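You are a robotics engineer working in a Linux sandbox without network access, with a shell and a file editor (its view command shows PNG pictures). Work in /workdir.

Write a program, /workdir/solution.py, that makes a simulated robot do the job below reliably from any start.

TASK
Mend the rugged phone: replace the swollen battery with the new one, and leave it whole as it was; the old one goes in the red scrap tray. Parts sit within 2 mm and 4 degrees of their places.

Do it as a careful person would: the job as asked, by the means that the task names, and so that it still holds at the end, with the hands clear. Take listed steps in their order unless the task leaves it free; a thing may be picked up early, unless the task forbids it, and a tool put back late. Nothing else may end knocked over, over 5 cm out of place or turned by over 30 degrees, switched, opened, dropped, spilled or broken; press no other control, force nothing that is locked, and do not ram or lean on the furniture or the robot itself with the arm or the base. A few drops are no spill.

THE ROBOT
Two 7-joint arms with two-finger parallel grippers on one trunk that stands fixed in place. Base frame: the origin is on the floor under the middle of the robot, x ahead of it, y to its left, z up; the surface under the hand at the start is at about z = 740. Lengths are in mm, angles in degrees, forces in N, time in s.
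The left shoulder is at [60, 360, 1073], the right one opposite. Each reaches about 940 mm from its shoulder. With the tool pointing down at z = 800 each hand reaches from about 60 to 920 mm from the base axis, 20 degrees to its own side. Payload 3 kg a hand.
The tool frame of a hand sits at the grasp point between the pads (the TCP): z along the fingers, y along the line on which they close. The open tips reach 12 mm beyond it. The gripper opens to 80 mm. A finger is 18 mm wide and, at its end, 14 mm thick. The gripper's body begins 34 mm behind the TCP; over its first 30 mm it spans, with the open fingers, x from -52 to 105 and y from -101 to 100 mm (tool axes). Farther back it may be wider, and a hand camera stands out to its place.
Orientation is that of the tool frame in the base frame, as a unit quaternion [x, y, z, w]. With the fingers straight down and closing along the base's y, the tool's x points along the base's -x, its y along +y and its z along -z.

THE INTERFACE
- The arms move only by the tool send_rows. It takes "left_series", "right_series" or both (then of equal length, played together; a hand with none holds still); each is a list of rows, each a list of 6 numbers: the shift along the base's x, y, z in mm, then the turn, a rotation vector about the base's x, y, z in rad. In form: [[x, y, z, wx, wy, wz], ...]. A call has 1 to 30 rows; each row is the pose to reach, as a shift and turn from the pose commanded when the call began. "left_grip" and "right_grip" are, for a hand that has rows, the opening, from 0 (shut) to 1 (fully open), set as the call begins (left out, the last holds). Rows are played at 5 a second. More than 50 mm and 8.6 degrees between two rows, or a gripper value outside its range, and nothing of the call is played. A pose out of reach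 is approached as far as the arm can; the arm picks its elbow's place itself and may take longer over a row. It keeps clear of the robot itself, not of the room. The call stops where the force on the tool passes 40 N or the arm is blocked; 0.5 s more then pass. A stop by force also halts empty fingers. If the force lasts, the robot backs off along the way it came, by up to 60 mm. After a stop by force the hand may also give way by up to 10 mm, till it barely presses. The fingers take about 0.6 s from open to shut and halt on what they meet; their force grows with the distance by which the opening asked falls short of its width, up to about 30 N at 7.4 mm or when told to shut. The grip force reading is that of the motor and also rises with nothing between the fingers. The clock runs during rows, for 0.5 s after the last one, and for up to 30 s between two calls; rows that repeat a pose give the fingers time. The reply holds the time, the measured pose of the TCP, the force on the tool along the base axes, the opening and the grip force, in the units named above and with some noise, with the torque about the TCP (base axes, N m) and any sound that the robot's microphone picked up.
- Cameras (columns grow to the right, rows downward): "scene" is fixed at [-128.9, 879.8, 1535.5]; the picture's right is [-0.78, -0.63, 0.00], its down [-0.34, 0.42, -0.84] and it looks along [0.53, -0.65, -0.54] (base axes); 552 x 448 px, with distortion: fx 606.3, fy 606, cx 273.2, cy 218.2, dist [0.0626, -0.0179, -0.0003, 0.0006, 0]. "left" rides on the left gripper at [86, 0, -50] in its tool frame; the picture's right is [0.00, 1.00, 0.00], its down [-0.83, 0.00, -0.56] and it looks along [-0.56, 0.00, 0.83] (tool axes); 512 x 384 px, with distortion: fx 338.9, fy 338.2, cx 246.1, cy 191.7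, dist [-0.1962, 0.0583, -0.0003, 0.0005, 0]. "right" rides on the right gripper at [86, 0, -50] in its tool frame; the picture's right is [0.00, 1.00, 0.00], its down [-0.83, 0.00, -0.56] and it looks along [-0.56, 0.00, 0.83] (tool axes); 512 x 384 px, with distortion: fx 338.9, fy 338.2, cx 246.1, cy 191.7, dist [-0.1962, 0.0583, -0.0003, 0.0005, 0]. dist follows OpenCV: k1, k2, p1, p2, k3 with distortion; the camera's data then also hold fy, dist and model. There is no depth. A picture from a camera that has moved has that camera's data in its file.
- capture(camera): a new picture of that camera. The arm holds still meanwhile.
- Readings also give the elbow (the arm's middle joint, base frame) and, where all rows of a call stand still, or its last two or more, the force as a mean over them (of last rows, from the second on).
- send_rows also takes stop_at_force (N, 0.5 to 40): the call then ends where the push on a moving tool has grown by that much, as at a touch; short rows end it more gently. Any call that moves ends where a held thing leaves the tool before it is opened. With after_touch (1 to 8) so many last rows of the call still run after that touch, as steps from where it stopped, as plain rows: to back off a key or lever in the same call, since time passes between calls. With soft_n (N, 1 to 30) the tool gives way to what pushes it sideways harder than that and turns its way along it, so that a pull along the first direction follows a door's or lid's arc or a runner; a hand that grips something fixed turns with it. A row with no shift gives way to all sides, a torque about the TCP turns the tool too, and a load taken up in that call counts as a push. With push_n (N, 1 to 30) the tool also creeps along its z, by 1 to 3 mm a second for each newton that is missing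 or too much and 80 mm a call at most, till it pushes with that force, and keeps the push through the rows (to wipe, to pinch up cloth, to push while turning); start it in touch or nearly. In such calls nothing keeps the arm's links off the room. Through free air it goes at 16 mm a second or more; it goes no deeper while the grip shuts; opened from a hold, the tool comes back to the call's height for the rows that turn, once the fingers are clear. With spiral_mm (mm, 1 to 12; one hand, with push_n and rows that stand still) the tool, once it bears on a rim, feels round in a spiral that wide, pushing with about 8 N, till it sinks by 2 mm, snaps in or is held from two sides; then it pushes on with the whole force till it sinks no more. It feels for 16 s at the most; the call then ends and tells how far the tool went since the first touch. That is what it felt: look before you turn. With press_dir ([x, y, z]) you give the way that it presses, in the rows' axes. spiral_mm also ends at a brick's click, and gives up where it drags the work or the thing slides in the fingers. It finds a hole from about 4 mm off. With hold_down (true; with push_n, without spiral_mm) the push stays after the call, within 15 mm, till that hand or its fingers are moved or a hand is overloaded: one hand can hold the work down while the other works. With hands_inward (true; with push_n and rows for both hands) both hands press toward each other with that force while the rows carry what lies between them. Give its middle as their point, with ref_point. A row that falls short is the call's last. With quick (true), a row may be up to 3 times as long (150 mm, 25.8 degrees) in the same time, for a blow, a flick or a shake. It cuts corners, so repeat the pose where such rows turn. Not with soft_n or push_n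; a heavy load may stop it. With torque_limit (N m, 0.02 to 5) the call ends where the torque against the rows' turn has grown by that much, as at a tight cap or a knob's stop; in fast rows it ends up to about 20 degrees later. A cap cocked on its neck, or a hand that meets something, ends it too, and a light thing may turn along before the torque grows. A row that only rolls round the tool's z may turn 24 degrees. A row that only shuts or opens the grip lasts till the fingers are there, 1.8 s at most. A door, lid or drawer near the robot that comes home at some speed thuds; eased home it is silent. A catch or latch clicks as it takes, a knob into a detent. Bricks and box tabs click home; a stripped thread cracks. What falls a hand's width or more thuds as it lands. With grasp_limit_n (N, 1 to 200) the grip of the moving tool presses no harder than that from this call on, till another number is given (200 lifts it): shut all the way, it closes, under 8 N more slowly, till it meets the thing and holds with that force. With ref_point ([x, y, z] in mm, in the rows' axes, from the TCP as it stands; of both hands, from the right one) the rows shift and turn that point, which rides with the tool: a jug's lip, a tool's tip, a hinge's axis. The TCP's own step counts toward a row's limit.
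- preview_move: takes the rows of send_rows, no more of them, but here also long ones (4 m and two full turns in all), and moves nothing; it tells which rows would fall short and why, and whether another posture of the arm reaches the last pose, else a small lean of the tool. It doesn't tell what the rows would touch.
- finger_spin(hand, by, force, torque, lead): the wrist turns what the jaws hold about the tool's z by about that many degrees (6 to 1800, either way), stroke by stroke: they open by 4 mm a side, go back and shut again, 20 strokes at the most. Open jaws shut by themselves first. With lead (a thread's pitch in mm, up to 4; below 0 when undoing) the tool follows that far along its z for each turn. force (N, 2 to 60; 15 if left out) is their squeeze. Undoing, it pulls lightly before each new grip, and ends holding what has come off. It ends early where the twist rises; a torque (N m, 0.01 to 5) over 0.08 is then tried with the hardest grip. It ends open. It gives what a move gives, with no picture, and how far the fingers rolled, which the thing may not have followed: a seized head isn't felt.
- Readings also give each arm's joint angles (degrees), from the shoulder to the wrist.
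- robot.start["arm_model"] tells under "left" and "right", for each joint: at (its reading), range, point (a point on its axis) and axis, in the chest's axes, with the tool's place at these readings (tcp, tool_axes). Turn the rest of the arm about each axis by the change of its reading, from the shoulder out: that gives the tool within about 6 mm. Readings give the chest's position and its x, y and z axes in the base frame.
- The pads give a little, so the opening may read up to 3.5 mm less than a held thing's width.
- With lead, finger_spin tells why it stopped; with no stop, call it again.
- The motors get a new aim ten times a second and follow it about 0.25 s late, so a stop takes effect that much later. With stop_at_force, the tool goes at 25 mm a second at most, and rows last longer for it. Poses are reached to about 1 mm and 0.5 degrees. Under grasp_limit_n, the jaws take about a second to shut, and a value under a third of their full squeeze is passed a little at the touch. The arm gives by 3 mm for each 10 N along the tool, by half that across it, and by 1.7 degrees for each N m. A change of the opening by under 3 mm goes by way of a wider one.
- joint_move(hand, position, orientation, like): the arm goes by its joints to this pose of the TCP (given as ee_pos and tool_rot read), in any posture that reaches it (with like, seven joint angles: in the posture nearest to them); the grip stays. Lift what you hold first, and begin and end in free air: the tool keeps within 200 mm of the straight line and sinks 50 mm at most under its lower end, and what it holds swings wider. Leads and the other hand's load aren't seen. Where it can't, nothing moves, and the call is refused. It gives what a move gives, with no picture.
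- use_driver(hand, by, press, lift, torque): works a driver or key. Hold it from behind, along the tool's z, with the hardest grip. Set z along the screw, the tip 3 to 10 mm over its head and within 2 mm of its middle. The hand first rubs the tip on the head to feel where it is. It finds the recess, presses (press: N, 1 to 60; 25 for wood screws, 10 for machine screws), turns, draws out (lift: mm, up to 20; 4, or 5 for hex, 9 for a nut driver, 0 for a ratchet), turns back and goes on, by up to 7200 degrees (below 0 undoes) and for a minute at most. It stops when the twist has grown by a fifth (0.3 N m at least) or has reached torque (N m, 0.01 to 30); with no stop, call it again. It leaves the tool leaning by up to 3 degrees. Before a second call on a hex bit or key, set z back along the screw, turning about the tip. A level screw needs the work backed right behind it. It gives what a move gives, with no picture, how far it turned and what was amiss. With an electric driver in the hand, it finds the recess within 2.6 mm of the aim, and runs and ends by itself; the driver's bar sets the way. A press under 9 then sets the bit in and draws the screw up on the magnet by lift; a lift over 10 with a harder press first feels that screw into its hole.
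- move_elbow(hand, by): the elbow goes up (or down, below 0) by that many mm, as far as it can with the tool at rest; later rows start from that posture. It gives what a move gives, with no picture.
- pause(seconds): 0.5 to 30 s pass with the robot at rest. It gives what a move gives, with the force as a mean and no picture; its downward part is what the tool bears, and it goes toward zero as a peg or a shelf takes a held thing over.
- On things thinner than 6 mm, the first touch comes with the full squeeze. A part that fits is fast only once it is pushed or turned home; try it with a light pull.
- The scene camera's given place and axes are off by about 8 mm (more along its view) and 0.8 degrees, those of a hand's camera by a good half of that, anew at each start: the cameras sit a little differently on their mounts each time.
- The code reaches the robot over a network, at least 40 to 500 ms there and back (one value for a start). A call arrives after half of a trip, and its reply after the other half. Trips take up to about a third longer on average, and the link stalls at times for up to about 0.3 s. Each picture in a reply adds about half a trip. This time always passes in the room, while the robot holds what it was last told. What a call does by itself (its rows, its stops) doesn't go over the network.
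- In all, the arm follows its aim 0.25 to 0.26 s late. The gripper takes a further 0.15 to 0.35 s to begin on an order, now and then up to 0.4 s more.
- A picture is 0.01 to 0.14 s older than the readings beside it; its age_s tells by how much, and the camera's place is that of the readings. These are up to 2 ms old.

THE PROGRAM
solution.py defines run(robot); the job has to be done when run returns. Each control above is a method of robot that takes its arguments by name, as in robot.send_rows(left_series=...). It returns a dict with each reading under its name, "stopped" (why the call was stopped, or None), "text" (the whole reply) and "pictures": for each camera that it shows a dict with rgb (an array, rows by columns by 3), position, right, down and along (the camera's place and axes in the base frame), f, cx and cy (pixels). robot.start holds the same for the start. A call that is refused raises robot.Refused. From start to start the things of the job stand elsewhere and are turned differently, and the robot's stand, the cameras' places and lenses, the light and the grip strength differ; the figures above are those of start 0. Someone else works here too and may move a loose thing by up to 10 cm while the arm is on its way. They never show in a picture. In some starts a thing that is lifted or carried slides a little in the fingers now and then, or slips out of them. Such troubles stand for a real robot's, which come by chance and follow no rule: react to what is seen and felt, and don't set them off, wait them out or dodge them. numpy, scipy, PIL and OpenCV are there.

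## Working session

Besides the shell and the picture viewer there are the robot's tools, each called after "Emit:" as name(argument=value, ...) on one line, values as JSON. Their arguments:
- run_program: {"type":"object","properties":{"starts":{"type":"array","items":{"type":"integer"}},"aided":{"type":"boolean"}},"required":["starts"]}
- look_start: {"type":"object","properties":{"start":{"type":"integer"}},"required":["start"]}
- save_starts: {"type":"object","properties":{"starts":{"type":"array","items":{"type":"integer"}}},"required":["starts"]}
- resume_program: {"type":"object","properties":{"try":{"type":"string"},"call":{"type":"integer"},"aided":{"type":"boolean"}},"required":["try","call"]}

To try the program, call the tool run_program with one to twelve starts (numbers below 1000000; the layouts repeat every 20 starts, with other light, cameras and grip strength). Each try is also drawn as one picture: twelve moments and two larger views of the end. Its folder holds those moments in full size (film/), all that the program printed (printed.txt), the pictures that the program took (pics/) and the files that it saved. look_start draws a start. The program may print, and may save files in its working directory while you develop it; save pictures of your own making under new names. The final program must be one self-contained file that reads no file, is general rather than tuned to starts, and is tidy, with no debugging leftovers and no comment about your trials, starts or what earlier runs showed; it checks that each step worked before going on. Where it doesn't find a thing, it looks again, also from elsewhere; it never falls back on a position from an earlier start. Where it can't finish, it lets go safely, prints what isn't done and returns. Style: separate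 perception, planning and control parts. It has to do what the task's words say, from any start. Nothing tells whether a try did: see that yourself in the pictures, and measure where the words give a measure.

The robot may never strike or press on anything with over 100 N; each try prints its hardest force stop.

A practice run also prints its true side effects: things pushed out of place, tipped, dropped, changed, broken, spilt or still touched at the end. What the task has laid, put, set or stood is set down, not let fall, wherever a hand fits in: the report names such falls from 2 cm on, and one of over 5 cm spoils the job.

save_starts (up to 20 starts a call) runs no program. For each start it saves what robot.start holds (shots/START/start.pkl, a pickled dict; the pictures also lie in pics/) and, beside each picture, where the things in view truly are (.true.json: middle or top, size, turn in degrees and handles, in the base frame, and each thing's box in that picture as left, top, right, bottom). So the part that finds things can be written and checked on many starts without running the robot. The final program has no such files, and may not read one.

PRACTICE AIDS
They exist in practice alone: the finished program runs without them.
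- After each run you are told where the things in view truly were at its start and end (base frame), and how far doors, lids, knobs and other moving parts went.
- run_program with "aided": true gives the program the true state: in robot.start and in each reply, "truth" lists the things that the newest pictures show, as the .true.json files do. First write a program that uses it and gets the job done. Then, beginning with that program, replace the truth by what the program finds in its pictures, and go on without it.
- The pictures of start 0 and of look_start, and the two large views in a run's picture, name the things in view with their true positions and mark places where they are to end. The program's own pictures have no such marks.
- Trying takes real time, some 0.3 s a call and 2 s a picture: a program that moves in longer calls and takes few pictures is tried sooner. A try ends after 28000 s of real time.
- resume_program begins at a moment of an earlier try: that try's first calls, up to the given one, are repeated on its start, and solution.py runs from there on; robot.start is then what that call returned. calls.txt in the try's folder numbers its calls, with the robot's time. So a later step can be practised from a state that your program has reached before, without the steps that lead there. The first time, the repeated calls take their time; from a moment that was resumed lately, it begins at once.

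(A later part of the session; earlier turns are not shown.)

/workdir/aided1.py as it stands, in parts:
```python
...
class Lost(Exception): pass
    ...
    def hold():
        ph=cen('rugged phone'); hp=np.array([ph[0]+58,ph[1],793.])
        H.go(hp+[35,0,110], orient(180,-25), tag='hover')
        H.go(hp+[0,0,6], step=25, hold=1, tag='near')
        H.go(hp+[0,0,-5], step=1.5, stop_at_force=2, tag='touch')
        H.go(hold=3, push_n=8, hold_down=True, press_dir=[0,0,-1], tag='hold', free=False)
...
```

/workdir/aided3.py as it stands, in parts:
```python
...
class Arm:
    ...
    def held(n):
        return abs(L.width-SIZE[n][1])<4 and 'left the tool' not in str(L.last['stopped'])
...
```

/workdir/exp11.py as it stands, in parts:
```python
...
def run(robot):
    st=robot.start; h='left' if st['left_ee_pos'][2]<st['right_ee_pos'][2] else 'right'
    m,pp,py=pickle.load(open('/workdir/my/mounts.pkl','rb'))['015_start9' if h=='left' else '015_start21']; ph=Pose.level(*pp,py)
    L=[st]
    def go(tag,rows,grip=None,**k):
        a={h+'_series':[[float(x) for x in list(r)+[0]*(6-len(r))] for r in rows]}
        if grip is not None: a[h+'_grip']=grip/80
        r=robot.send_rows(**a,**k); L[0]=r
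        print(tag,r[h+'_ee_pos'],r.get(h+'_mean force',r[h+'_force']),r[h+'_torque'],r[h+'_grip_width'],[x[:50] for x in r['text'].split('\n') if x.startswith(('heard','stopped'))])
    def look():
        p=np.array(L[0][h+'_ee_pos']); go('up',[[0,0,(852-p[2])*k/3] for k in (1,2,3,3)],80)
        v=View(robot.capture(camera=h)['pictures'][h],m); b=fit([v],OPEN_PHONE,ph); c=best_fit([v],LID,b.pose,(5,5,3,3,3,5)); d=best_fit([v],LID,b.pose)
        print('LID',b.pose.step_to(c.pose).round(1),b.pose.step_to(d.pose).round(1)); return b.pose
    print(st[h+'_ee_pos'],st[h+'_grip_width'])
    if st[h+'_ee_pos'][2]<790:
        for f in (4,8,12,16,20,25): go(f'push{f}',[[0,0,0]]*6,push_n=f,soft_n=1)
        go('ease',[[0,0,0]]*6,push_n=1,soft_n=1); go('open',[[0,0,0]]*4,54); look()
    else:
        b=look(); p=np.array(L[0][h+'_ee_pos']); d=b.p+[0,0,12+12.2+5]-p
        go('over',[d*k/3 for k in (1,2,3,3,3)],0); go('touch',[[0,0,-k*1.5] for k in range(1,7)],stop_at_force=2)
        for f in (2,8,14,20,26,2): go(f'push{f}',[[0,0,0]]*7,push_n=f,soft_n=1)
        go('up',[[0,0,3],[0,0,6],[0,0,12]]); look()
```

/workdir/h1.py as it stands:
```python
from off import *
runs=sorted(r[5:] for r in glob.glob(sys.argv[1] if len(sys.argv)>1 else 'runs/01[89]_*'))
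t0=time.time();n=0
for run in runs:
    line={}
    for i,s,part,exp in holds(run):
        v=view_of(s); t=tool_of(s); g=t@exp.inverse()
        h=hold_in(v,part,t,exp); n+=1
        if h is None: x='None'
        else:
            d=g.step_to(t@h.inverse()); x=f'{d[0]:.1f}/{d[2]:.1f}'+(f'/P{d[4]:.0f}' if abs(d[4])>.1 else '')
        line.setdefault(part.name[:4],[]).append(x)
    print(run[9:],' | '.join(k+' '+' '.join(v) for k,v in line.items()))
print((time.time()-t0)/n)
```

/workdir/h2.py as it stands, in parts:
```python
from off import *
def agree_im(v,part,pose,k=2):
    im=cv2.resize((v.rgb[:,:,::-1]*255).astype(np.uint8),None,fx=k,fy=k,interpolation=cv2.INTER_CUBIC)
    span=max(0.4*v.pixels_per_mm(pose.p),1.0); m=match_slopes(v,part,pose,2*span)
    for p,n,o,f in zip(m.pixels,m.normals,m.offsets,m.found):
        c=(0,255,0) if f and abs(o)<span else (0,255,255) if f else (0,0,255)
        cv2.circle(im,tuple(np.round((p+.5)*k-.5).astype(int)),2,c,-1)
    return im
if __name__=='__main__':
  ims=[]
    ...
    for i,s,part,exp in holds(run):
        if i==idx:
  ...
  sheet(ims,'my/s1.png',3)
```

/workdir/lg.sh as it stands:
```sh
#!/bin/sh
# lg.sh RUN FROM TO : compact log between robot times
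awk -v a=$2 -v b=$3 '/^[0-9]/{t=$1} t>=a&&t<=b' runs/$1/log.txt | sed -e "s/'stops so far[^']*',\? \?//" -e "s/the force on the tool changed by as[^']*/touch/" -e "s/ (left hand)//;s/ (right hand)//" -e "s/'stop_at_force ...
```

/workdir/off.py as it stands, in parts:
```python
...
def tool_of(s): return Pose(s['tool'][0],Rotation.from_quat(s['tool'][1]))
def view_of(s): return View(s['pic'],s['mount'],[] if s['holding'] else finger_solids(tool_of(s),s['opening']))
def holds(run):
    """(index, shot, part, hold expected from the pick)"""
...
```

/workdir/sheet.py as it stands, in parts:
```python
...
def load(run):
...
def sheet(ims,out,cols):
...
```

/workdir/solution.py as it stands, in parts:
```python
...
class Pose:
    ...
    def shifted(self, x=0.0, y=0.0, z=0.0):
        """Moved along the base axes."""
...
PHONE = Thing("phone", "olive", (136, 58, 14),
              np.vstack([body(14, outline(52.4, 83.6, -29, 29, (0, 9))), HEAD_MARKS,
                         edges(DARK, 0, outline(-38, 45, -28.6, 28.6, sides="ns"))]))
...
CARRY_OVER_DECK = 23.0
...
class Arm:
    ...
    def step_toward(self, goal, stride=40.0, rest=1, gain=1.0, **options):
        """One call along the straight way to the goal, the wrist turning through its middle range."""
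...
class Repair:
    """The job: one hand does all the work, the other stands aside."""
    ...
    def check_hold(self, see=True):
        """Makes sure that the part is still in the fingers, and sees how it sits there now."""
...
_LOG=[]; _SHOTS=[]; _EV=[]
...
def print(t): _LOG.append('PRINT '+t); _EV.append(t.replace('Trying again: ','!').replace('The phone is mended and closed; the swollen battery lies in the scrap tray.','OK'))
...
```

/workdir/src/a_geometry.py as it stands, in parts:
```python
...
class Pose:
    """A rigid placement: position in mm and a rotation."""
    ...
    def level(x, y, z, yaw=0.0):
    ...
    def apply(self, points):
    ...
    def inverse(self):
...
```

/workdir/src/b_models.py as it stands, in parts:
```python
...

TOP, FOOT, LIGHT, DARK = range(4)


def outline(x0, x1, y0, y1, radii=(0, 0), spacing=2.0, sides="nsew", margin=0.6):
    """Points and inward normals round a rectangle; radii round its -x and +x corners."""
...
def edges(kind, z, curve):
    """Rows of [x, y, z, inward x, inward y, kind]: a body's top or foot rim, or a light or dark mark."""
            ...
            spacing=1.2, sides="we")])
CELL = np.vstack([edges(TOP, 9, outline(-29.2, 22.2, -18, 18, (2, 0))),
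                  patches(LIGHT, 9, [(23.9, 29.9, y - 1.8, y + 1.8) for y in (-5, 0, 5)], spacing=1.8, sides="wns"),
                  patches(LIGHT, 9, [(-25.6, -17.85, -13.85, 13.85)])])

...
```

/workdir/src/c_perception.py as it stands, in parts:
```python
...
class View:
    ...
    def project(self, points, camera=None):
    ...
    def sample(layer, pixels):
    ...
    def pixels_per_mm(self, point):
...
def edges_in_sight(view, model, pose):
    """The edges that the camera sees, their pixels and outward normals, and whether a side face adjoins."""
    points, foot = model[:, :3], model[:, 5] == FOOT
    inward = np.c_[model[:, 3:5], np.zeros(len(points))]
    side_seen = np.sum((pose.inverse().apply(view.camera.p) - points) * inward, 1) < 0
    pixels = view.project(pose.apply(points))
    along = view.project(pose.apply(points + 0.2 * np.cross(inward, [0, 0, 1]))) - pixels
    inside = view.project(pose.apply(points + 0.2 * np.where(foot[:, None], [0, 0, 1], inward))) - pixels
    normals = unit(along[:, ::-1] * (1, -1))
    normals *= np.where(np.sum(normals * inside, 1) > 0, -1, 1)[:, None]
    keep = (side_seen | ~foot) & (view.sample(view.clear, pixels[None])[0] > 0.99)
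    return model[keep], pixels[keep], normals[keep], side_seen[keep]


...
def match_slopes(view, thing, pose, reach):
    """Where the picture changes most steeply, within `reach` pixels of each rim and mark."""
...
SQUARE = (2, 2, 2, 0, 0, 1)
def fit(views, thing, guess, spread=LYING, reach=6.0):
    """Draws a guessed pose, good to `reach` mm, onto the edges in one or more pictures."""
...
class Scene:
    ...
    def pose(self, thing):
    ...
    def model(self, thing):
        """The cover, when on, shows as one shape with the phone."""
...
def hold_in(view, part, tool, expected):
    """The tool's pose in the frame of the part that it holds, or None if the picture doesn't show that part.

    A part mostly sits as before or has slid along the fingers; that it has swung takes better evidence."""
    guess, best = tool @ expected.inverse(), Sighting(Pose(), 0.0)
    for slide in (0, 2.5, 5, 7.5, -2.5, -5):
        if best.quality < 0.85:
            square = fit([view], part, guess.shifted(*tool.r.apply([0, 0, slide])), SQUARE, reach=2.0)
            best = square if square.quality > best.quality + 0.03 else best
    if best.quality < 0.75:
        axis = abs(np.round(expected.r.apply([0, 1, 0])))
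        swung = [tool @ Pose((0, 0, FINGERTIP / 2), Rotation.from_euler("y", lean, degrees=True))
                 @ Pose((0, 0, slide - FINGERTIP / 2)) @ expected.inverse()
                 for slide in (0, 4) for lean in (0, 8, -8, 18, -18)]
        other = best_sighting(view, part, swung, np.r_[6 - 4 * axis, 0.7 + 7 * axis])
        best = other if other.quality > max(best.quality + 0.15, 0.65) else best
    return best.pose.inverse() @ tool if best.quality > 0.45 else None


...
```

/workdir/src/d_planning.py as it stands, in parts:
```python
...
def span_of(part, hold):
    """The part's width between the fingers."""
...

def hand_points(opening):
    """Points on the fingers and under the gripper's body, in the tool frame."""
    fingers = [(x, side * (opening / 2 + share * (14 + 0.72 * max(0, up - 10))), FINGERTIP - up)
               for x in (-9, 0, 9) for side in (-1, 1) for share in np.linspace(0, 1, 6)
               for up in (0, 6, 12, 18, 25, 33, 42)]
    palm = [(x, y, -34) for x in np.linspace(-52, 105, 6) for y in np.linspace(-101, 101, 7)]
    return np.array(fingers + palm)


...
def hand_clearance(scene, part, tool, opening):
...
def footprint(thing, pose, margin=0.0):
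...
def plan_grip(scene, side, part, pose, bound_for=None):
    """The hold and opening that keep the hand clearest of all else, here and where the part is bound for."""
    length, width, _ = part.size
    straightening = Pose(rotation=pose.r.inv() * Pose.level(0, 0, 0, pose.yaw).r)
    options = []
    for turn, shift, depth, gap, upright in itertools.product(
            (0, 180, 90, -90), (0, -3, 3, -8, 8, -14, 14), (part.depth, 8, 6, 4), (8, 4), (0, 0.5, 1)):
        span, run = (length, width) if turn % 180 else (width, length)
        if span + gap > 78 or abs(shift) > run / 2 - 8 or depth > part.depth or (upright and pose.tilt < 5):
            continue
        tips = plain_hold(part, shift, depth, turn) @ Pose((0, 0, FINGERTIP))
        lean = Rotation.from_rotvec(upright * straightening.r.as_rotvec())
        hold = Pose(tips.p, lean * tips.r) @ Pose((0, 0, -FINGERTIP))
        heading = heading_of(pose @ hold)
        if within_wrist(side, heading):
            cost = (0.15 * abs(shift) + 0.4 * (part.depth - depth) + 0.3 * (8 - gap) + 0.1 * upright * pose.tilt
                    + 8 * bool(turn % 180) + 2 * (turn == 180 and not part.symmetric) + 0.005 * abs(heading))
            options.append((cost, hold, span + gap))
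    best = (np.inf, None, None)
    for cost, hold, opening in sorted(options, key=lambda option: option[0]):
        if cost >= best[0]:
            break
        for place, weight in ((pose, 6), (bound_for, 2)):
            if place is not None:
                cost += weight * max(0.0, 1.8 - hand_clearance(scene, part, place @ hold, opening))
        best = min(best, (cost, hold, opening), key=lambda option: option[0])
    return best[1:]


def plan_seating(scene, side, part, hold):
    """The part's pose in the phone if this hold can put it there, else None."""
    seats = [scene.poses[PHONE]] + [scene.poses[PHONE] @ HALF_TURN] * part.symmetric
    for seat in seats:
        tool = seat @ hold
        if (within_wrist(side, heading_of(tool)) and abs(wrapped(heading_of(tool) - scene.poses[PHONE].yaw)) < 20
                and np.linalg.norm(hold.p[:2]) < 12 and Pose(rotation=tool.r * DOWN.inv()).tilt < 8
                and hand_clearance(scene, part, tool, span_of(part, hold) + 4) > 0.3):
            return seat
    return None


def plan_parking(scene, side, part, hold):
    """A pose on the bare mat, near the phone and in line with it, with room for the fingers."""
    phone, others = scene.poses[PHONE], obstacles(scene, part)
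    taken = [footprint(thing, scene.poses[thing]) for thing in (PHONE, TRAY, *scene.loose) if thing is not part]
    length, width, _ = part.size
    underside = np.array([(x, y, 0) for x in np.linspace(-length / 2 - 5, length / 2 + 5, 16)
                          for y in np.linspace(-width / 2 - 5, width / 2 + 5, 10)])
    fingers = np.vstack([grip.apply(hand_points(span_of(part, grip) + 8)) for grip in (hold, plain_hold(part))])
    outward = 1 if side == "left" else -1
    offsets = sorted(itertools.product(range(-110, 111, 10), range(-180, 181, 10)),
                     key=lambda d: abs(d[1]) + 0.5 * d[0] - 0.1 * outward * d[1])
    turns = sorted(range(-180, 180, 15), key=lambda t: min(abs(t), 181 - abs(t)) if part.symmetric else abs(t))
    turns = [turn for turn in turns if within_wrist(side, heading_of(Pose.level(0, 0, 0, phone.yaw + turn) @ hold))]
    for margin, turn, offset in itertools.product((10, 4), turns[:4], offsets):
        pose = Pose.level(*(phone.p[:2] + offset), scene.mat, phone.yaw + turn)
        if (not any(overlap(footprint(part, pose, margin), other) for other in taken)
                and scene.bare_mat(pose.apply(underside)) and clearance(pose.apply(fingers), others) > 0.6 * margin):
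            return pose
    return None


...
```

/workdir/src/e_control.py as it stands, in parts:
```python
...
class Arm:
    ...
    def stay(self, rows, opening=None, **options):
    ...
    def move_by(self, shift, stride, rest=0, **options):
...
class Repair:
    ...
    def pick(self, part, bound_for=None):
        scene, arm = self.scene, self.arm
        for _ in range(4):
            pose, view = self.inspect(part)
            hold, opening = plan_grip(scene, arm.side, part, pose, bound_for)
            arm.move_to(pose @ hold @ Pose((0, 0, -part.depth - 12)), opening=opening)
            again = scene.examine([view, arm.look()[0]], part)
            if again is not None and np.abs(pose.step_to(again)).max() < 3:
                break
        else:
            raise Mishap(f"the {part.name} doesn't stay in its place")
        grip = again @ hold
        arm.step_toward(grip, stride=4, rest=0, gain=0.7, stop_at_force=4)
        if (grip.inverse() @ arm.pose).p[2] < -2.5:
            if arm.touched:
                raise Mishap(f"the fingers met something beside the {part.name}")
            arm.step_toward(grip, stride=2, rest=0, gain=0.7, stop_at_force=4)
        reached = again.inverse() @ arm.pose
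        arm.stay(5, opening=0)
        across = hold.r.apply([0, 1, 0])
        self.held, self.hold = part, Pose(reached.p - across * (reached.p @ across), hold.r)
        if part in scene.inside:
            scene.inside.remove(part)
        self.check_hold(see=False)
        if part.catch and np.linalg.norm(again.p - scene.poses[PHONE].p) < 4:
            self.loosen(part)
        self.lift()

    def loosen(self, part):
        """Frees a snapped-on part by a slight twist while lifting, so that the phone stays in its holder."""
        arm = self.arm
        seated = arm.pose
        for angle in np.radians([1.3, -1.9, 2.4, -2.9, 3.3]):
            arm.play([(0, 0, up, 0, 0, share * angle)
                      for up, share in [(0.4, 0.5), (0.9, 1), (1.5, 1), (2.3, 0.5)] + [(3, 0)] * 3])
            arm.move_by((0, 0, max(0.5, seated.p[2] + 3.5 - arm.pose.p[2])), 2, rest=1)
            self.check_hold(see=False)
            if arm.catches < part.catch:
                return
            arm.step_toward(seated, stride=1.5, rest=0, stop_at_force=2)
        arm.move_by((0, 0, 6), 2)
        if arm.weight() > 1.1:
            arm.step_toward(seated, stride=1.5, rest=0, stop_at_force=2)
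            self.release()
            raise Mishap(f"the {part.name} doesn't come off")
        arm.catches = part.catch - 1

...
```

```bash
cd /workdir && python - <<'E'
p='src/c_perception.py'; s=open(p).read()
s=s.replace('''    keep = (side_seen | ~foot) & (view.sample(view.clear, pixels[None])[0] > 0.99)
''','''    clear = view.sample(view.clear, np.stack([pixels - 4 * normals, pixels + 4 * normals])).min(0) > 0.99
    keep = (side_seen | ~foot) & clear
''')
open(p,'w').write(s)
p='src/b_models.py'; s=open(p).read()
s=s.replace('''CELL = np.vstack([edges(TOP, 9, outline(-29.2, 22.2, -18, 18, (2, 0))),
''','''CELL = np.vstack([edges(TOP, 9, outline(-29.2, 22.2, -18, 18, (2, 0))),
                  edges(FOOT, 0, outline(-29.2, 22.2, -18, 18, (2, 0), sides="wns")),
''')
open(p,'w').write(s)
E
python h1.py | grep -o "^[0-9.]*\|| swol.*" | paste - -; python h2.py
```

```text
40	| swol 0.4/-0.2 0.4/-0.2 | new  0.6/-0.1 0.4/0.1 0.4/0.1
41	| swol 0.6/0.2 0.7/0.1 | new  0.4/1.1 0.7/0.9 0.6/1.0
42	| swol 0.0/0.2 -0.1/0.3 | new  0.3/0.0 0.0/0.2 -0.1/0.4
43	| swol 0.0/0.4 -0.1/0.4 | new  0.1/0.3 1.2/0.3/P-2 1.2/-4.4/P-1 0.3/0.1 0.1/0.2 -0.0/0.3
44	| swol 0.4/0.5 0.9/-4.3 | new  1.2/-0.3 0.6/0.1 0.4/0.2
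45	| swol 0.4/0.9 0.4/0.8 | new  -0.5/-0.3 -0.9/0.0 -1.1/0.2
46	| swol 0.1/0.3 0.5/0.7/P-2 | new  0.7/-0.1 0.5/0.0 0.3/0.2
47	| swol 0.6/-0.1 0.4/-0.1 | new  0.7/-0.5 0.8/-0.6 0.6/-0.3 0.5/-0.3 0.4/-0.4
48	| swol 0.4/-0.0 0.4/-0.1 | new  0.6/-0.3 0.5/-0.2 0.3/-0.0
49	| swol 0.4/0.1 0.3/0.1 | new  -0.1/0.5 -0.4/0.6 -0.9/0.8 -0.6/0.8 -0.7/0.8
50	| swol 0.0/0.3 None None | new  0.3/0.2 0.4/0.1 0.1/0.4 0.0/0.4 -0.1/0.4
0.580604880584954	
```

View /workdir/my/s1.png

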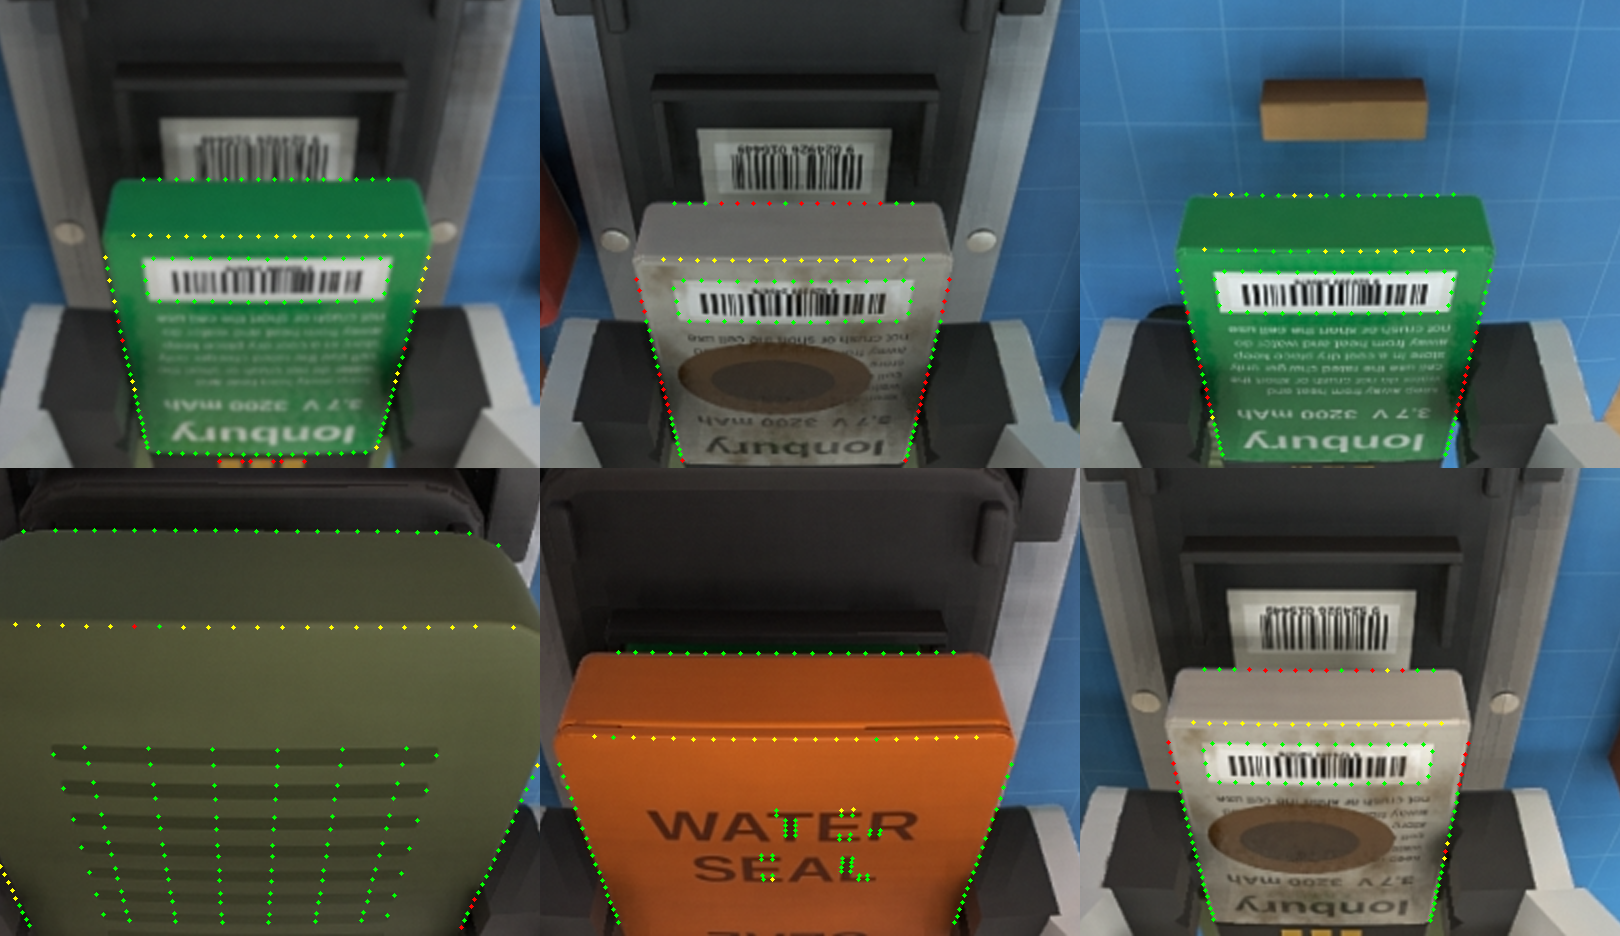

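```bash
cd /workdir && cat > h3.py <<'E'
from off import *
from dataclasses import replace
res={}
for run in sorted(r[5:] for r in glob.glob('runs/01[89]_*')):
    for i,s,part,exp in holds(run):
        v=view_of(s); t=tool_of(s); g=t@exp.inverse()
        f=fit([v],part,g,SQUARE,reach=2.0)
        if f.quality<0.6: continue
        m=match_slopes(v,part,f.pose,1.6*v.pixels_per_mm(f.pose.p))
        for kind,name in ((TOP,'crease'),(FOOT,'foot')):
            k=(m.edges[:,5]==kind)&(m.edges[:,3]>0.9)&m.found
            if k.sum()>5:
                dz=np.sum((v.project(f.pose.apply(m.edges[k,:3]-(0,0,1)))-m.pixels[k])*m.normals[k],1)
                res.setdefault((part.name,name),{}).setdefault(run[-2:],[]).append(np.median(m.offsets[k]/dz))
for k,v in res.items(): print(k,' '.join(f'{np.median(x):.1f}' for x in v.values()))
E
python h3.py
```

```text
('back cover', 'crease') 0.4 0.5 0.4 0.4 0.4 0.3 0.4 0.6 0.5 0.3 0.4
('back cover', 'foot') 0.1 0.0 0.1 0.0 0.1 0.0 0.0 0.1 0.1 0.0 0.0
('seal lid', 'crease') 0.5 0.7 0.6 0.7 0.8 0.7 0.3 0.6 0.9 0.5 0.5
('seal lid', 'foot') 0.2 0.1 0.0 0.1 0.2 0.1 -0.0 0.0 0.1 0.0 0.0
('swollen battery', 'crease') 0.6 0.6 0.5 0.6 0.6 0.6 0.6 0.6 0.6 0.5 0.6
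('swollen battery', 'foot') 0.0 0.1 0.1 0.1 0.0 0.2 0.1 0.0 0.0 0.1 0.1
('new battery', 'crease') 0.5 0.4 0.5 0.5 0.4 0.4 0.4 0.5 0.4 0.4 0.3
('new battery', 'foot') -0.1 -0.1 -0.4 -0.2 -0.2 -0.3 -0.3 -0.1 -0.3 -0.2 -0.1
```

```bash
cd /workdir && python - <<'E'
p='src/c_perception.py'; s=open(p).read()
s=s.replace('''    points, foot = model[:, :3], model[:, 5] == FOOT
    inward = np.c_[model[:, 3:5], np.zeros(len(points))]
    side_seen = np.sum((pose.inverse().apply(view.camera.p) - points) * inward, 1) < 0
''','''    model = model.copy()
    points, foot = model[:, :3], model[:, 5] == FOOT
    inward = np.c_[model[:, 3:5], np.zeros(len(points))]
    side_seen = np.sum((pose.inverse().apply(view.camera.p) - points) * inward, 1) < 0
    points[side_seen & (model[:, 5] == TOP), 2] -= CHAMFER
''')
s=s.replace('''        best = other if other.quality > max(best.quality + 0.15, 0.65) else best
''','''        if other.quality > max(best.quality + 0.15, 0.65):
            best = other
''')
open(p,'w').write(s)
p='src/b_models.py'; s=open(p).read()
s=s.replace('TOP, FOOT, LIGHT, DARK = range(4)\n','TOP, FOOT, LIGHT, DARK = range(4)\nCHAMFER = 0.5\n')
open(p,'w').write(s)

p='src/d_planning.py'; s=open(p).read()
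s=s.replace('''(part.depth, 8, 6, 4), (8, 4), (0, 0.5, 1)):''','''(part.depth, 8, 6, 4), (14, 9, 5), (0, 0.5, 1)):''')
s=s.replace('''0.3 * (8 - gap)''','''0.2 * (14 - gap)''')
s=s.replace('''        for place, weight in ((pose, 6), (bound_for, 2)):
            if place is not None:
                cost += weight * max(0.0, 1.8 - hand_clearance(scene, part, place @ hold, opening))
''','''        cost += 6 * max(0.0, 1.8 - hand_clearance(scene, part, pose @ hold, opening))
        if bound_for is not None:
            cost += 2 * max(0.0, 1.8 - hand_clearance(scene, part, bound_for @ hold, span_of(part, hold) + 4))
''')
s=s.replace('''def plan_seating(''','''def plan_release(scene, part, hold, tool):
    """The opening that frees the part and leaves the fingers clear of its neighbours."""
    return max((span_of(part, hold) + gap for gap in (8, 6, 4)),
               key=lambda opening: min(hand_clearance(scene, part, tool, opening), 1.0))


def plan_seating(''')
s=s.replace('''def hand_points(''','''def squared(hold):
    """The hold after the pads have shut: they centre the part and turn its sides flat to themselves."""
    across = hold.r.apply([0, 1, 0])
    axis = np.round(across)
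    return Pose(hold.p - axis * (hold.p @ axis), Rotation.align_vectors([axis], [across])[0] * hold.r)


def hand_points(''')
s=s.replace('''    length, width, _ = part.size
    underside =''','''    ways = [footprint(NEW_BATTERY, Pose.level(*(phone.p + share * (scene.poses[end].p - phone.p)), phone.yaw))
            for end in (TRAY, NEW_BATTERY) if end is not part for share in (0.4, 0.7)]
    length, width, _ = part.size
    underside =''')
s=s.replace('''    for margin, turn, offset in itertools.product((10, 4), turns[:4], offsets):
''','''    for (margin, kept_free), turn, offset in itertools.product(((10, ways), (10, []), (4, [])), turns[:4], offsets):
''')
s=s.replace('''for other in taken)
''','''for other in taken + kept_free)
''')
s=s.replace('''with room for the fingers."""''','''off the batteries' ways, with room for fingers."""''')
open(p,'w').write(s)

p='src/e_control.py'; s=open(p).read()
s=s.replace('''        reached = again.inverse() @ arm.pose
        arm.stay(5, opening=0)
        across = hold.r.apply([0, 1, 0])
        self.held, self.hold = part, Pose(reached.p - across * (reached.p @ across), hold.r)
''','''        arm.stay(5, opening=0)
        self.held, self.hold = part, squared(again.inverse() @ arm.pose)
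''')
s=s.replace('''        arm = self.arm
        arm.stay(4, opening=span_of(self.held, self.hold) + 8)
''','''        """Opens while easing off, so that the fingertips don't sink onto what is beneath, and draws back."""
        arm = self.arm
        arm.move_by((0, 0, 1), 0.5, rest=2, opening=plan_release(self.scene, self.held, self.hold, arm.pose))
''')
open(p,'w').write(s)
E
python h1.py | cut -c1-250; python t5.py 5 2>&1 | tail -4
```

```text
40 back 0.0/0.6 0.0/0.6 -0.0/0.9 -0.0/0.9 -0.0/0.9 -0.0/0.9 -0.1/1.0 | seal 0.1/0.1 0.1/0.1 0.6/1.1 0.5/1.1 0.4/1.1 | swol 0.5/-0.2 0.4/-0.2 | new  0.6/-0.1 0.5/0.1 0.4/0.1
41 back 0.2/0.1 0.2/0.1 0.2/0.5 0.1/0.7 0.1/0.7 | seal 0.2/-0.1 0.2/-0.1 0.3/0.1 0.3/0.1 0.1/0.1 | swol 0.5/0.2 0.7/0.1 | new  0.7/1.0 0.7/0.9 0.6/1.0
42 back 0.4/-3.2 0.4/-3.2 0.4/-3.1 -0.4/0.1 -0.4/0.1 -0.4/0.2 | seal 0.0/0.2 -0.1/0.2 -0.0/0.4 -0.2/0.5 -0.3/0.6 -0.3/0.6 0.1/0.4 | swol 0.0/0.2 -0.0/0.3 | new  0.3/0.1 0.1/0.2 -0.0/0.4
43 back -0.6/0.6 -0.5/0.4 -0.2/0.6 -0.2/0.6 -0.3/0.6 | seal -0.2/-0.1 -0.2/-0.1 0.4/0.7 0.2/0.7 0.3/0.7 -0.2/0.6 -0.3/0.5 -0.3/0.6 | swol -0.1/0.4 -0.1/0.4 | new  0.1/0.3 0.0/0.3 0.2/-4.2 0.2/0.1 0.1/0.2 -0.1/0.3
44 back 0.3/0.2 0.3/-3.2 -0.0/1.1 -0.0/1.1 -0.0/1.1 | seal -0.3/-0.2 -0.4/-0.2 0.1/0.4 -0.0/0.5 -0.2/0.6 | swol 0.4/0.6 0.8/-4.3 | new  1.2/-0.3 0.8/0.0 0.5/0.2
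45 back 0.2/0.9 0.3/0.9 -0.0/0.2 -0.1/0.2 -0.1/0.2 | seal 0.0/-0.2 -0.0/-0.1 -0.5/0.9 -0.5/0.8 -0.8/1.0 | swol 0.3/0.9 0.3/0.8 | new  -0.7/-0.2 -0.8/-0.0 -0.9/0.1
46 back -0.2/0.3 -0.2/0.4 -0.2/-0.1 -0.3/-0.0 -0.3/-0.0 | seal 0.8/0.3 0.7/0.3 -0.0/0.9 -0.0/0.9 -0.1/0.9 -0.0/0.9 0.1/0.9 | swol 0.1/0.3 0.1/0.2 | new  0.8/-0.2 0.7/-0.1 0.4/0.2
47 back 0.3/0.3 0.3/0.3 -0.7/-0.1 -1.1/0.2 -1.0/0.1 | seal 0.2/-0.4 0.2/-0.4 0.3/-0.1 0.2/-0.1 0.2/-0.1 0.2/-0.1 0.2/-0.1 | swol 0.5/-0.1 0.4/-0.1 | new  0.7/-0.5 0.8/-0.6 0.6/-0.4 0.6/-0.4 0.5/-0.4
48 back -1.0/0.2 -0.7/-0.0 -0.0/0.7 -0.2/0.8 -0.2/0.8 | seal 1.2/-0.3 1.1/-0.2 0.1/-0.3 0.2/-0.3 -0.2/-0.2 | swol 0.3/-0.0 0.3/-0.1 | new  0.7/-0.3 0.6/-0.2 0.6/-0.2
49 back -0.2/0.6 -0.2/0.6 -0.3/1.1 -0.3/1.0 -0.2/1.0 -0.2/1.0 -0.4/1.1 | seal 0.4/0.9 0.3/1.0 0.2/0.5 0.3/0.4 0.3/0.5 | swol 0.3/0.2 0.3/0.1 | new  -0.2/0.5 -0.4/0.6 -0.6/0.8 -0.5/0.8 -0.5/0.7
50 back 0.2/0.5 0.1/0.5 -0.1/0.6 -0.2/0.7 -0.3/0.7 -0.2/0.7 -0.4/0.7 | seal 0.5/-0.2 0.4/-0.2 -0.2/1.0 -0.2/1.1 -0.1/-0.2 -0.1/-0.2 -0.1/-0.2 | swol -0.1/0.4 None None | new  1.0/-0.2 0.5/0.1 0.2/0.3 0.2/0.4 0.3/0.3
0.16382867561103148
4 0 new  0.80/0.63 scra 0.88/0.29 clos 0.86/0.50 4.2
4 55 swol 0.62/0.59 new  0.00/0.00 scra 0.85/0.29 clos 0.90/0.51 4.8
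9 0 new  0.72/0.56 scra 0.79/0.23 clos 0.92/0.54 4.1
9 55 swol 0.69/0.51 new  0.00/0.00 scra 0.80/0.22 clos 0.90/0.51 4.6
```

```bash
cd /workdir && cat > src/inject.txt <<'E'

# ---- development: let go of parts on the way, to practise the recovery
import random as _random
_carry=Repair.carry; _DROPS=[]
def _c(self,place):
    rng=_random.Random(int(self.robot.start['left_ee_pos'][0]*10)+len(_LOG))
    if len(_DROPS)<6 and _DROPS.count(self.held)<2 and rng.random()<0.6:
        _DROPS.append(self.held); share=rng.random(); arm=self.arm
        goal=place.shifted(z=self.scene.poses[PHONE].p[2]+CARRY_OVER_DECK-place.p[2])@self.hold
        arm.step_toward(Pose(arm.pose.p+share*(goal.p-arm.pose.p),arm.pose.r),stride=20)
        _EV.append(f'DROP {self.held.name[:4]} {share:.2f} #{len(_SHOTS)}'); _LOG.append('   '+_EV[-1])
        arm.stay(3,opening=span_of(self.held,self.hold)+8); arm.stay(3,opening=0); self.check_hold(see=False)
    return _carry(self,place)
Repair.carry=_c
E
cat > build.sh <<'E'
#!/bin/sh
cd /workdir; cat src/[a-e]_*.py > solution.py
if [ -n "$1" ]; then cat src/trace.txt >> solution.py; fi
if [ -n "$1" ] && [ "$1" != dev ]; then cat src/$1.txt >> solution.py; fi
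python -m pyflakes solution.py 2>/dev/null | grep -v redefinition; python -c "import solution"
E
python - <<'E'
p='/workdir/src/trace.txt'; s=open(p).read()
s=s.replace("_EV.append(t.replace('Trying again: ','!')","_EV.append(t.replace(' is not in the fingers.',' lost').replace('Trying again: the ','!').replace('Trying again: ','!')")
open(p,'w').write(s)
E
./build.sh inject
```

```text
(no output)
```

Emit:
run_program(starts=[51,52,53,54,55,56], aided=true)

```text
start 51: the program ran to its end; ended at 620 s after 300 calls; force stops 0; side effects: none; picture: runs/020_start51/film.png
truly, at the start (base frame, mm): new battery middle [453.0, 145.0, 762.0], turned -90.0 degrees; phone back cover middle [517.0, 25.0, 771.0], turned -90.0 degrees; scrap red top [451.0, -110.0, 753.0], turned -90.0 degrees; red scrap tray middle [451.0, -110.0, 760.0], turned -90.0 degrees; rugged phone middle [533.0, 25.0, 766.0], turned -90.0 degrees; rugged phone leaflet middle [819.0, 108.0, 873.0], turned -86.0 degrees; phone repair board middle [523.0, 25.0, 750.0], turned -90.0 degrees; red staff t-shirt middle [452.0, 531.0, 782.0]
truly, at the end (base frame, mm): inner seal lid middle [517.0, 26.0, 770.0], turned -90.0 degrees; phone back cover middle [528.0, 69.0, 771.0], turned -79.0 degrees; swollen battery middle [453.0, -109.0, 758.0], turned -90.0 degrees; scrap red top [451.0, -109.0, 753.0], turned -90.0 degrees; rugged phone middle [533.0, 26.0, 766.0], turned -90.0 degrees; phone repair board middle [523.0, 26.0, 750.0], turned -90.0 degrees; red scrap tray middle [451.0, -109.0, 760.0], turned -90.0 degrees; rugged phone leaflet middle [819.0, 108.0, 873.0], turned -86.0 degrees
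DROP seal 0.60 #15 | !seal lid lost | DROP swol 0.74 #25 | !swollen battery lost | DROP seal 0.94 #45 | !seal lid lost | DROP back 0.84 #57 | !back cover lost | !not to be seen: back cover. | !not to be seen: back cover. | !not to be seen: back cover. | !not to be seen: back cover. | !not to be seen: back cover. | !not to be seen: back cover. | !not to be seen: back cover. | !not to be seen: back cover. | !not to be seen: back cover. | !not to be seen: back cover. | !not to be seen: back cover. | Stopped: too much went wrong. Still to do: fit the back cover. cpu 270

start 52: the program ran to its end; ended at 430 s after 181 calls; force stops 0; side effects: none; picture: runs/020_start52/film.png
truly, at the start (base frame, mm): new battery middle [403.0, 245.0, 762.0], turned -90.0 degrees; phone back cover middle [467.0, 125.0, 771.0], turned -90.0 degrees; scrap red top [401.0, -10.0, 753.0], turned -90.0 degrees; rugged phone middle [483.0, 125.0, 766.0], turned -90.0 degrees; red scrap tray middle [401.0, -10.0, 760.0], turned -90.0 degrees; phone repair board middle [473.0, 125.0, 750.0], turned -90.0 degrees; red staff t-shirt middle [402.0, 631.0, 782.0]; rugged phone leaflet middle [773.0, 280.0, 873.0], turned -86.0 degrees
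truly, at the end (base frame, mm): new battery middle [403.0, 245.0, 762.0], turned -90.0 degrees; inner seal lid middle [478.0, 89.0, 768.0], turned -92.0 degrees; phone back cover middle [497.0, 191.0, 758.0], turned -89.0 degrees; swollen battery middle [466.0, 124.0, 769.0], turned -90.0 degrees; scrap red top [401.0, -10.0, 753.0], turned -90.0 degrees; rugged phone middle [483.0, 124.0, 766.0], turned -90.0 degrees; phone repair board middle [473.0, 124.0, 750.0], turned -90.0 degrees; red scrap tray middle [401.0, -10.0, 760.0], turned -90.0 degrees; rugged phone leaflet middle [773.0, 280.0, 873.0], turned -86.0 degrees
DROP back 0.59 #10 | !back cover lost | DROP seal 0.22 #14 | !seal lid lost | !not to be seen: seal lid. | !not to be seen: seal lid. | !not to be seen: seal lid. | !not to be seen: seal lid. | !not to be seen: seal lid. | !not to be seen: seal lid. | !not to be seen: seal lid. | !not to be seen: seal lid. | !not to be seen: seal lid. | !not to be seen: seal lid. | !not to be seen: seal lid. | !not to be seen: seal lid. | !not to be seen: seal lid. | Stopped: too much went wrong. Still to do: put the swollen battery in the scrap tray; fit the new battery; fit the seal lid; fit the back cover. cpu 219

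start 53: the program ran to its end; ended at 565 s after 271 calls; force stops 0; side effects: none; picture: runs/020_start53/film.png
truly, at the start (base frame, mm): new battery middle [453.0, 195.0, 762.0], turned -90.0 degrees; phone back cover middle [517.0, 75.0, 771.0], turned -90.0 degrees; scrap red top [451.0, -60.0, 753.0], turned -90.0 degrees; red staff t-shirt middle [452.0, 581.0, 782.0]; red scrap tray middle [451.0, -60.0, 760.0], turned -90.0 degrees; rugged phone middle [533.0, 75.0, 766.0], turned -90.0 degrees; phone repair board middle [523.0, 75.0, 750.0], turned -90.0 degrees; rugged phone leaflet middle [824.0, 175.0, 873.0], turned -77.0 degrees
truly, at the end (base frame, mm): new battery middle [517.0, 75.0, 769.0], turned -90.0 degrees; inner seal lid middle [533.0, 40.0, 768.0], turned -90.0 degrees; phone back cover middle [568.0, 184.0, 756.0], turned -90.0 degrees; swollen battery middle [450.0, -62.0, 758.0], turned 180.0 degrees; scrap red top [451.0, -62.0, 753.0], turned -90.0 degrees; rugged phone middle [533.0, 74.0, 766.0], turned -90.0 degrees; phone repair board middle [523.0, 75.0, 750.0], turned -90.0 degrees; red scrap tray middle [451.0, -62.0, 760.0], turned -90.0 degrees; rugged phone leaflet middle [824.0, 175.0, 873.0], turned -77.0 degrees
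DROP back 0.01 #10 | !back cover lost | DROP swol 0.59 #25 | !swollen battery lost | DROP new  0.00 #37 | !new battery lost | DROP new  0.26 #42 | !new battery lost | slid new  [-0.9 0.5 0.0] | DROP seal 0.62 #60 | !seal lid lost | !not to be seen: seal lid. | !not to be seen: seal lid. | !not to be seen: seal lid. | !not to be seen: seal lid. | !not to be seen: seal lid. | !not to be seen: seal lid. | !not to be seen: seal lid. | !not to be seen: seal lid. | !not to be seen: seal lid. | !not to be seen: seal lid. | Stopped: too much went wrong. Still to do: fit the seal lid; fit the back cover. cpu 220

start 54: the program ran to its end; ended at 378 s after 171 calls; force stops 0; side effects: none; picture: runs/020_start54/film.png
truly, at the start (base frame, mm): new battery middle [453.0, 95.0, 762.0], turned -90.0 degrees; phone back cover middle [517.0, -25.0, 771.0], turned -90.0 degrees; scrap red top [528.0, -120.0, 753.0], turned -171.0 degrees; red scrap tray middle [528.0, -120.0, 760.0], turned -171.0 degrees; rugged phone middle [533.0, -25.0, 766.0], turned -90.0 degrees; phone repair board middle [523.0, -25.0, 750.0], turned -90.0 degrees; rugged phone leaflet middle [840.0, 62.0, 873.0], turned -81.0 degrees
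truly, at the end (base frame, mm): new battery middle [453.0, 95.0, 762.0], turned -90.0 degrees; inner seal lid middle [503.0, -59.0, 770.0], turned -81.0 degrees; phone back cover middle [583.0, 81.0, 756.0], turned -88.0 degrees; swollen battery middle [517.0, -26.0, 769.0], turned -89.0 degrees; scrap red top [528.0, -121.0, 753.0], turned -172.0 degrees; rugged phone middle [533.0, -26.0, 766.0], turned -90.0 degrees; phone repair board middle [523.0, -25.0, 750.0], turned -90.0 degrees; red scrap tray middle [528.0, -121.0, 760.0], turned -172.0 degrees; rugged phone leaflet middle [840.0, 62.0, 873.0], turned -81.0 degrees; red staff t-shirt middle [452.0, 481.0, 782.0]
DROP back 0.64 #10 | !back cover lost | DROP back 0.82 #16 | !back cover lost | DROP seal 0.10 #20 | !seal lid lost | !not to be seen: seal lid. | !not to be seen: seal lid. | !not to be seen: seal lid. | !not to be seen: seal lid. | !not to be seen: seal lid. | !not to be seen: seal lid. | !not to be seen: seal lid. | !not to be seen: seal lid. | !not to be seen: seal lid. | !not to be seen: seal lid. | !not to be seen: seal lid. | !not to be seen: seal lid. | Stopped: too much went wrong. Still to do: put the swollen battery in the scrap tray; fit the new battery; fit the seal lid; fit the back cover. cpu 205

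start 55: the program ran to its end; ended at 593 s after 223 calls; force stops 0; side effects: wj phone was pushed out of place; picture: runs/020_start55/film.png
truly, at the start (base frame, mm): new battery middle [403.0, 145.0, 762.0], turned -90.0 degrees; phone back cover middle [467.0, 25.0, 771.0], turned -90.0 degrees; scrap red top [401.0, -110.0, 753.0], turned -90.0 degrees; rugged phone leaflet middle [794.0, -32.0, 873.0], turned -88.0 degrees; red scrap tray middle [401.0, -110.0, 760.0], turned -90.0 degrees; rugged phone middle [483.0, 25.0, 766.0], turned -90.0 degrees; red staff t-shirt middle [402.0, 531.0, 782.0]; phone repair board middle [473.0, 25.0, 750.0], turned -90.0 degrees
truly, at the end (base frame, mm): new battery middle [403.0, 145.0, 762.0], turned -90.0 degrees; phone back cover middle [517.0, 134.0, 767.0], turned -90.0 degrees; scrap red top [401.0, -110.0, 753.0], turned -90.0 degrees; phone repair board middle [473.0, 25.0, 750.0], turned -90.0 degrees; rugged phone middle [533.0, 134.0, 762.0], turned -89.0 degrees; red scrap tray middle [401.0, -110.0, 760.0], turned -90.0 degrees; rugged phone leaflet middle [794.0, -32.0, 873.0], turned -88.0 degrees
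!seal lid can't be made out. | !not to be seen: back cover. | !not to be seen: back cover. | !not to be seen: back cover. | !not to be seen: back cover. | !not to be seen: back cover. | !not to be seen: back cover. | !not to be seen: back cover. | !not to be seen: back cover. | !not to be seen: back cover. | !there is no room for the back cover. | !not to be seen: back cover. | !not to be seen: back cover. | !not to be seen: back cover. | !not to be seen: back cover. | Stopped: too much went wrong. Still to do: put the swollen battery in the scrap tray; fit the new battery; fit the seal lid; fit the back cover. cpu 354

start 56: the program ran to its end; ended at 285 s after 154 calls; force stops 0; side effects: none; picture: runs/020_start56/film.png
truly, at the start (base frame, mm): new battery middle [453.0, 245.0, 762.0], turned -90.0 degrees; phone back cover middle [517.0, 125.0, 771.0], turned -90.0 degrees; scrap red top [451.0, -10.0, 753.0], turned -90.0 degrees; red scrap tray middle [451.0, -10.0, 760.0], turned -90.0 degrees; rugged phone middle [533.0, 125.0, 766.0], turned -90.0 degrees; phone repair board middle [523.0, 125.0, 750.0], turned -90.0 degrees; red staff t-shirt middle [452.0, 631.0, 782.0]; rugged phone leaflet middle [825.0, 89.0, 873.0], turned -88.0 degrees
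truly, at the end (base frame, mm): phone back cover middle [517.0, 126.0, 771.0], turned -90.0 degrees; swollen battery middle [454.0, 5.0, 758.0], turned -90.0 degrees; scrap red top [451.0, -8.0, 753.0], turned -90.0 degrees; rugged phone middle [533.0, 126.0, 766.0], turned -90.0 degrees; phone repair board middle [523.0, 126.0, 750.0], turned -90.0 degrees; red scrap tray middle [451.0, -8.0, 760.0], turned -90.0 degrees; rugged phone leaflet middle [825.0, 89.0, 873.0], turned -88.0 degrees
DROP swol 0.95 #21 | !swollen battery lost | spiral | spiral | OK cpu 26
```

```bash
cd /workdir && ./lg.sh 020_start55 26 62 200; python sheet.py 020_start55 my/s1.png 8 9 10
```

```text
29.5 park/pick/inspect  d=[31.9 -6.5 -246.3] -> [467.7 23.4 854.6] [-0.0 -0.1 1.0] F[0.0 -0.7 -0.3] w=79.8 c=2 
   #7   examine back cover [467.1 23.8 763.6] yaw 0.8 tilt 0.0 q=0.99
   grip back cover [0.0 0.0 14.2] head 0 open 72 clear 7.3
31.0 park/pick  d=[-0.6 0.4 -52.8] -> [466.3 24.6 801.1] [-0.0 -0.1 0.9] F[0.4 -0.2 -0.9] w=72.0 c=2 
   #8   examine back cover [467.0 23.9 763.6] yaw 0.8 tilt 0.0 q=0.97
33.3 park/pick {saf: 4} d=[0.5 -0.5 -23.3] -> [466.9 24.2 775.8] [-0.2 0.1 0.6] F[0.6 -0.2 -1.1] w=72.0 c=2 
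35.3 park/pick  d=[0.0 0.0 0.0] -> [466.9 24.6 775.6] [-0.2 0.1 0.6] F[-0.1 0.1 0.2] w=57.3 c=2 
37.3 park/pick/loosen  d=[0.0 0.0 3.0] -> [467.2 24.6 778.1] [0.0 0.3 0.5] F[-0.8 0.7 -2.3] w=57.3 c=2 
38.3 park/pick/loosen  d=[0.0 0.0 1.0] -> [467.1 24.5 778.9] [0.1 0.2 0.5] F[-0.6 0.7 -1.8] w=57.3 c=2 
39.5 park/pick/loosen {saf: 2} d=[-0.2 0.1 -3.3] -> [467.3 24.7 776.0] [-0.3 0.0 0.5] F[-0.6 1.9 -2.1] w=57.3 c=2 
41.5 park/pick/loosen  d=[0.0 0.0 3.0] -> [466.8 24.7 779.0] [-0.3 0.2 0.5] F[-0.1 0.6 -1.5] w=57.3 c=1 ['heard: pop']
42.5 park/pick/loosen  d=[0.0 0.0 0.5] -> [466.8 24.8 779.0] [-0.3 0.2 0.5] F[-0.3 0.2 -2.7] w=57.3 c=1 
43.9 park/pick/lift  d=[0.0 0.0 19.9] -> [467.4 24.3 800.5] [-0.3 0.2 0.6] F[0.0 -0.5 -1.9] w=57.3 c=1 
   #9   hold back cover change [-0.2 -1.0 0.4 0.0 0.0 0.2] part [467.4 23.1 788.9] yaw 0.8 tilt 0.4 q=0.93
50.0 park/lay_aside/carry {saf: 4} d=[49.7 110.6 -2.3] -> [516.2 134.8 797.0] [-0.0 -0.1 0.5] F[0.3 -0.1 -1.4] w=57.3 c=1 
   #10   hold back cover change [0.0 -0.0 -0.0 -0.0 0.0 0.0] part [516.4 133.9 785.4] yaw 0.8 tilt 0.2 q=0.94
52.6 park/lay_aside/lower {saf: 2} d=[0.0 0.0 -41.8] -> [516.6 134.0 771.5] [-0.1 0.0 0.5] F[-0.5 -0.1 -0.6] w=57.3 c=2 ['heard: snap', 'stopped in row 9: touch']
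54.5 park/lay_aside/release  d=[0.0 0.0 1.0] -> [516.8 135.2 773.4] [-0.1 0.0 0.6] F[-0.1 -0.0 0.2] w=65.6 c=2 
55.7 park/lay_aside/release  d=[-0.0 0.0 25.0] -> [515.7 135.3 797.1] [-0.1 0.0 0.6] F[-0.6 0.2 -0.6] w=65.6 c=2 
56.9 park/lay_aside/inspect  d=[0.0 0.0 31.5] -> [516.5 134.9 828.9] [-0.1 0.0 0.6] F[0.0 -1.3 0.7] w=65.6 c=2 
57.9 park/lay_aside/inspect  d=[-4.9 -2.0 9.7] -> [510.7 134.0 839.0] [-0.1 0.0 0.6] F[0.5 0.9 0.5] w=79.3 c=2 
   #11   examine back cover [516.8 133.2 759.4] yaw 0.9 tilt 0.3 q=0.82
STEP ('park', 'seal lid')
59.9 park/pick/inspect  d=[-43.7 -110.1 14.6] -> [465.9 21.4 853.7] [0.1 -0.0 0.7] F[-0.2 -0.1 -0.1] w=79.3 c=2 
   #12   examine seal lid None q=0.00
61.1 park/pick/inspect/survey/overviews  d=[0.0 0.0 4.9] -> [466.8 22.6 857.6] [0.0 0.0 0.7] F[-0.3 0.2 -0.4] w=79.3 c=2 
```

View /workdir/my/s1.png

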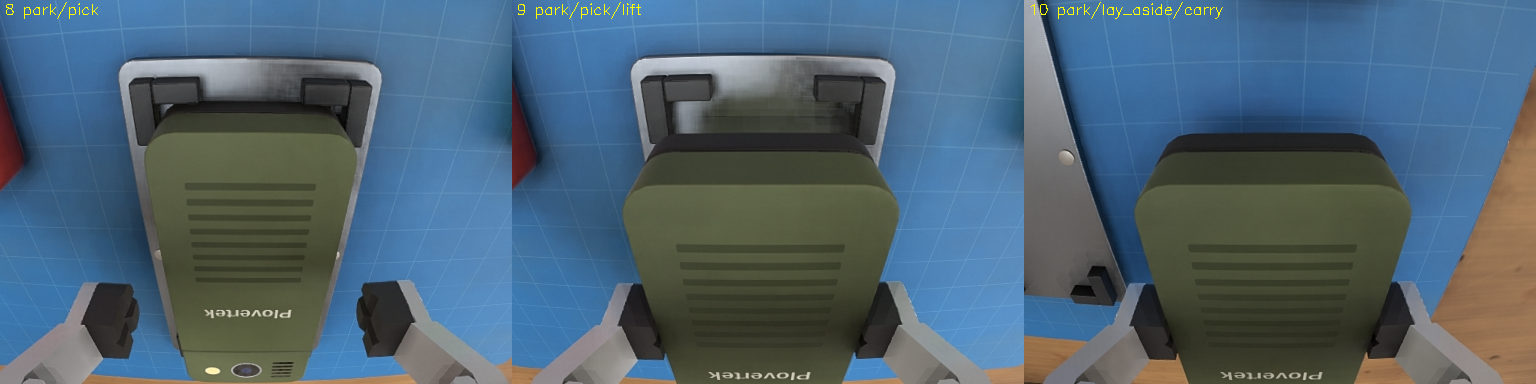

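```bash
cd /workdir && cat > crop.py <<'E'
from off import *
ims=[]
for a in sys.argv[1:]:
    run,i=a.split(':'); s=load(run)[int(i)]; im=s['pic']['rgb'][:,:,::-1].copy(); cv2.putText(im,f"{run[-2:]}:{i} {s['tag']}",(4,14),0,0.5,(0,255,255),1); ims.append(im)
sheet(ims,'my/s1.png',3)
E
python crop.py 020_start51:60 020_start52:17 020_start53:63 020_start54:23 020_start51:47 020_start53:44
```

```text
(no output)
```

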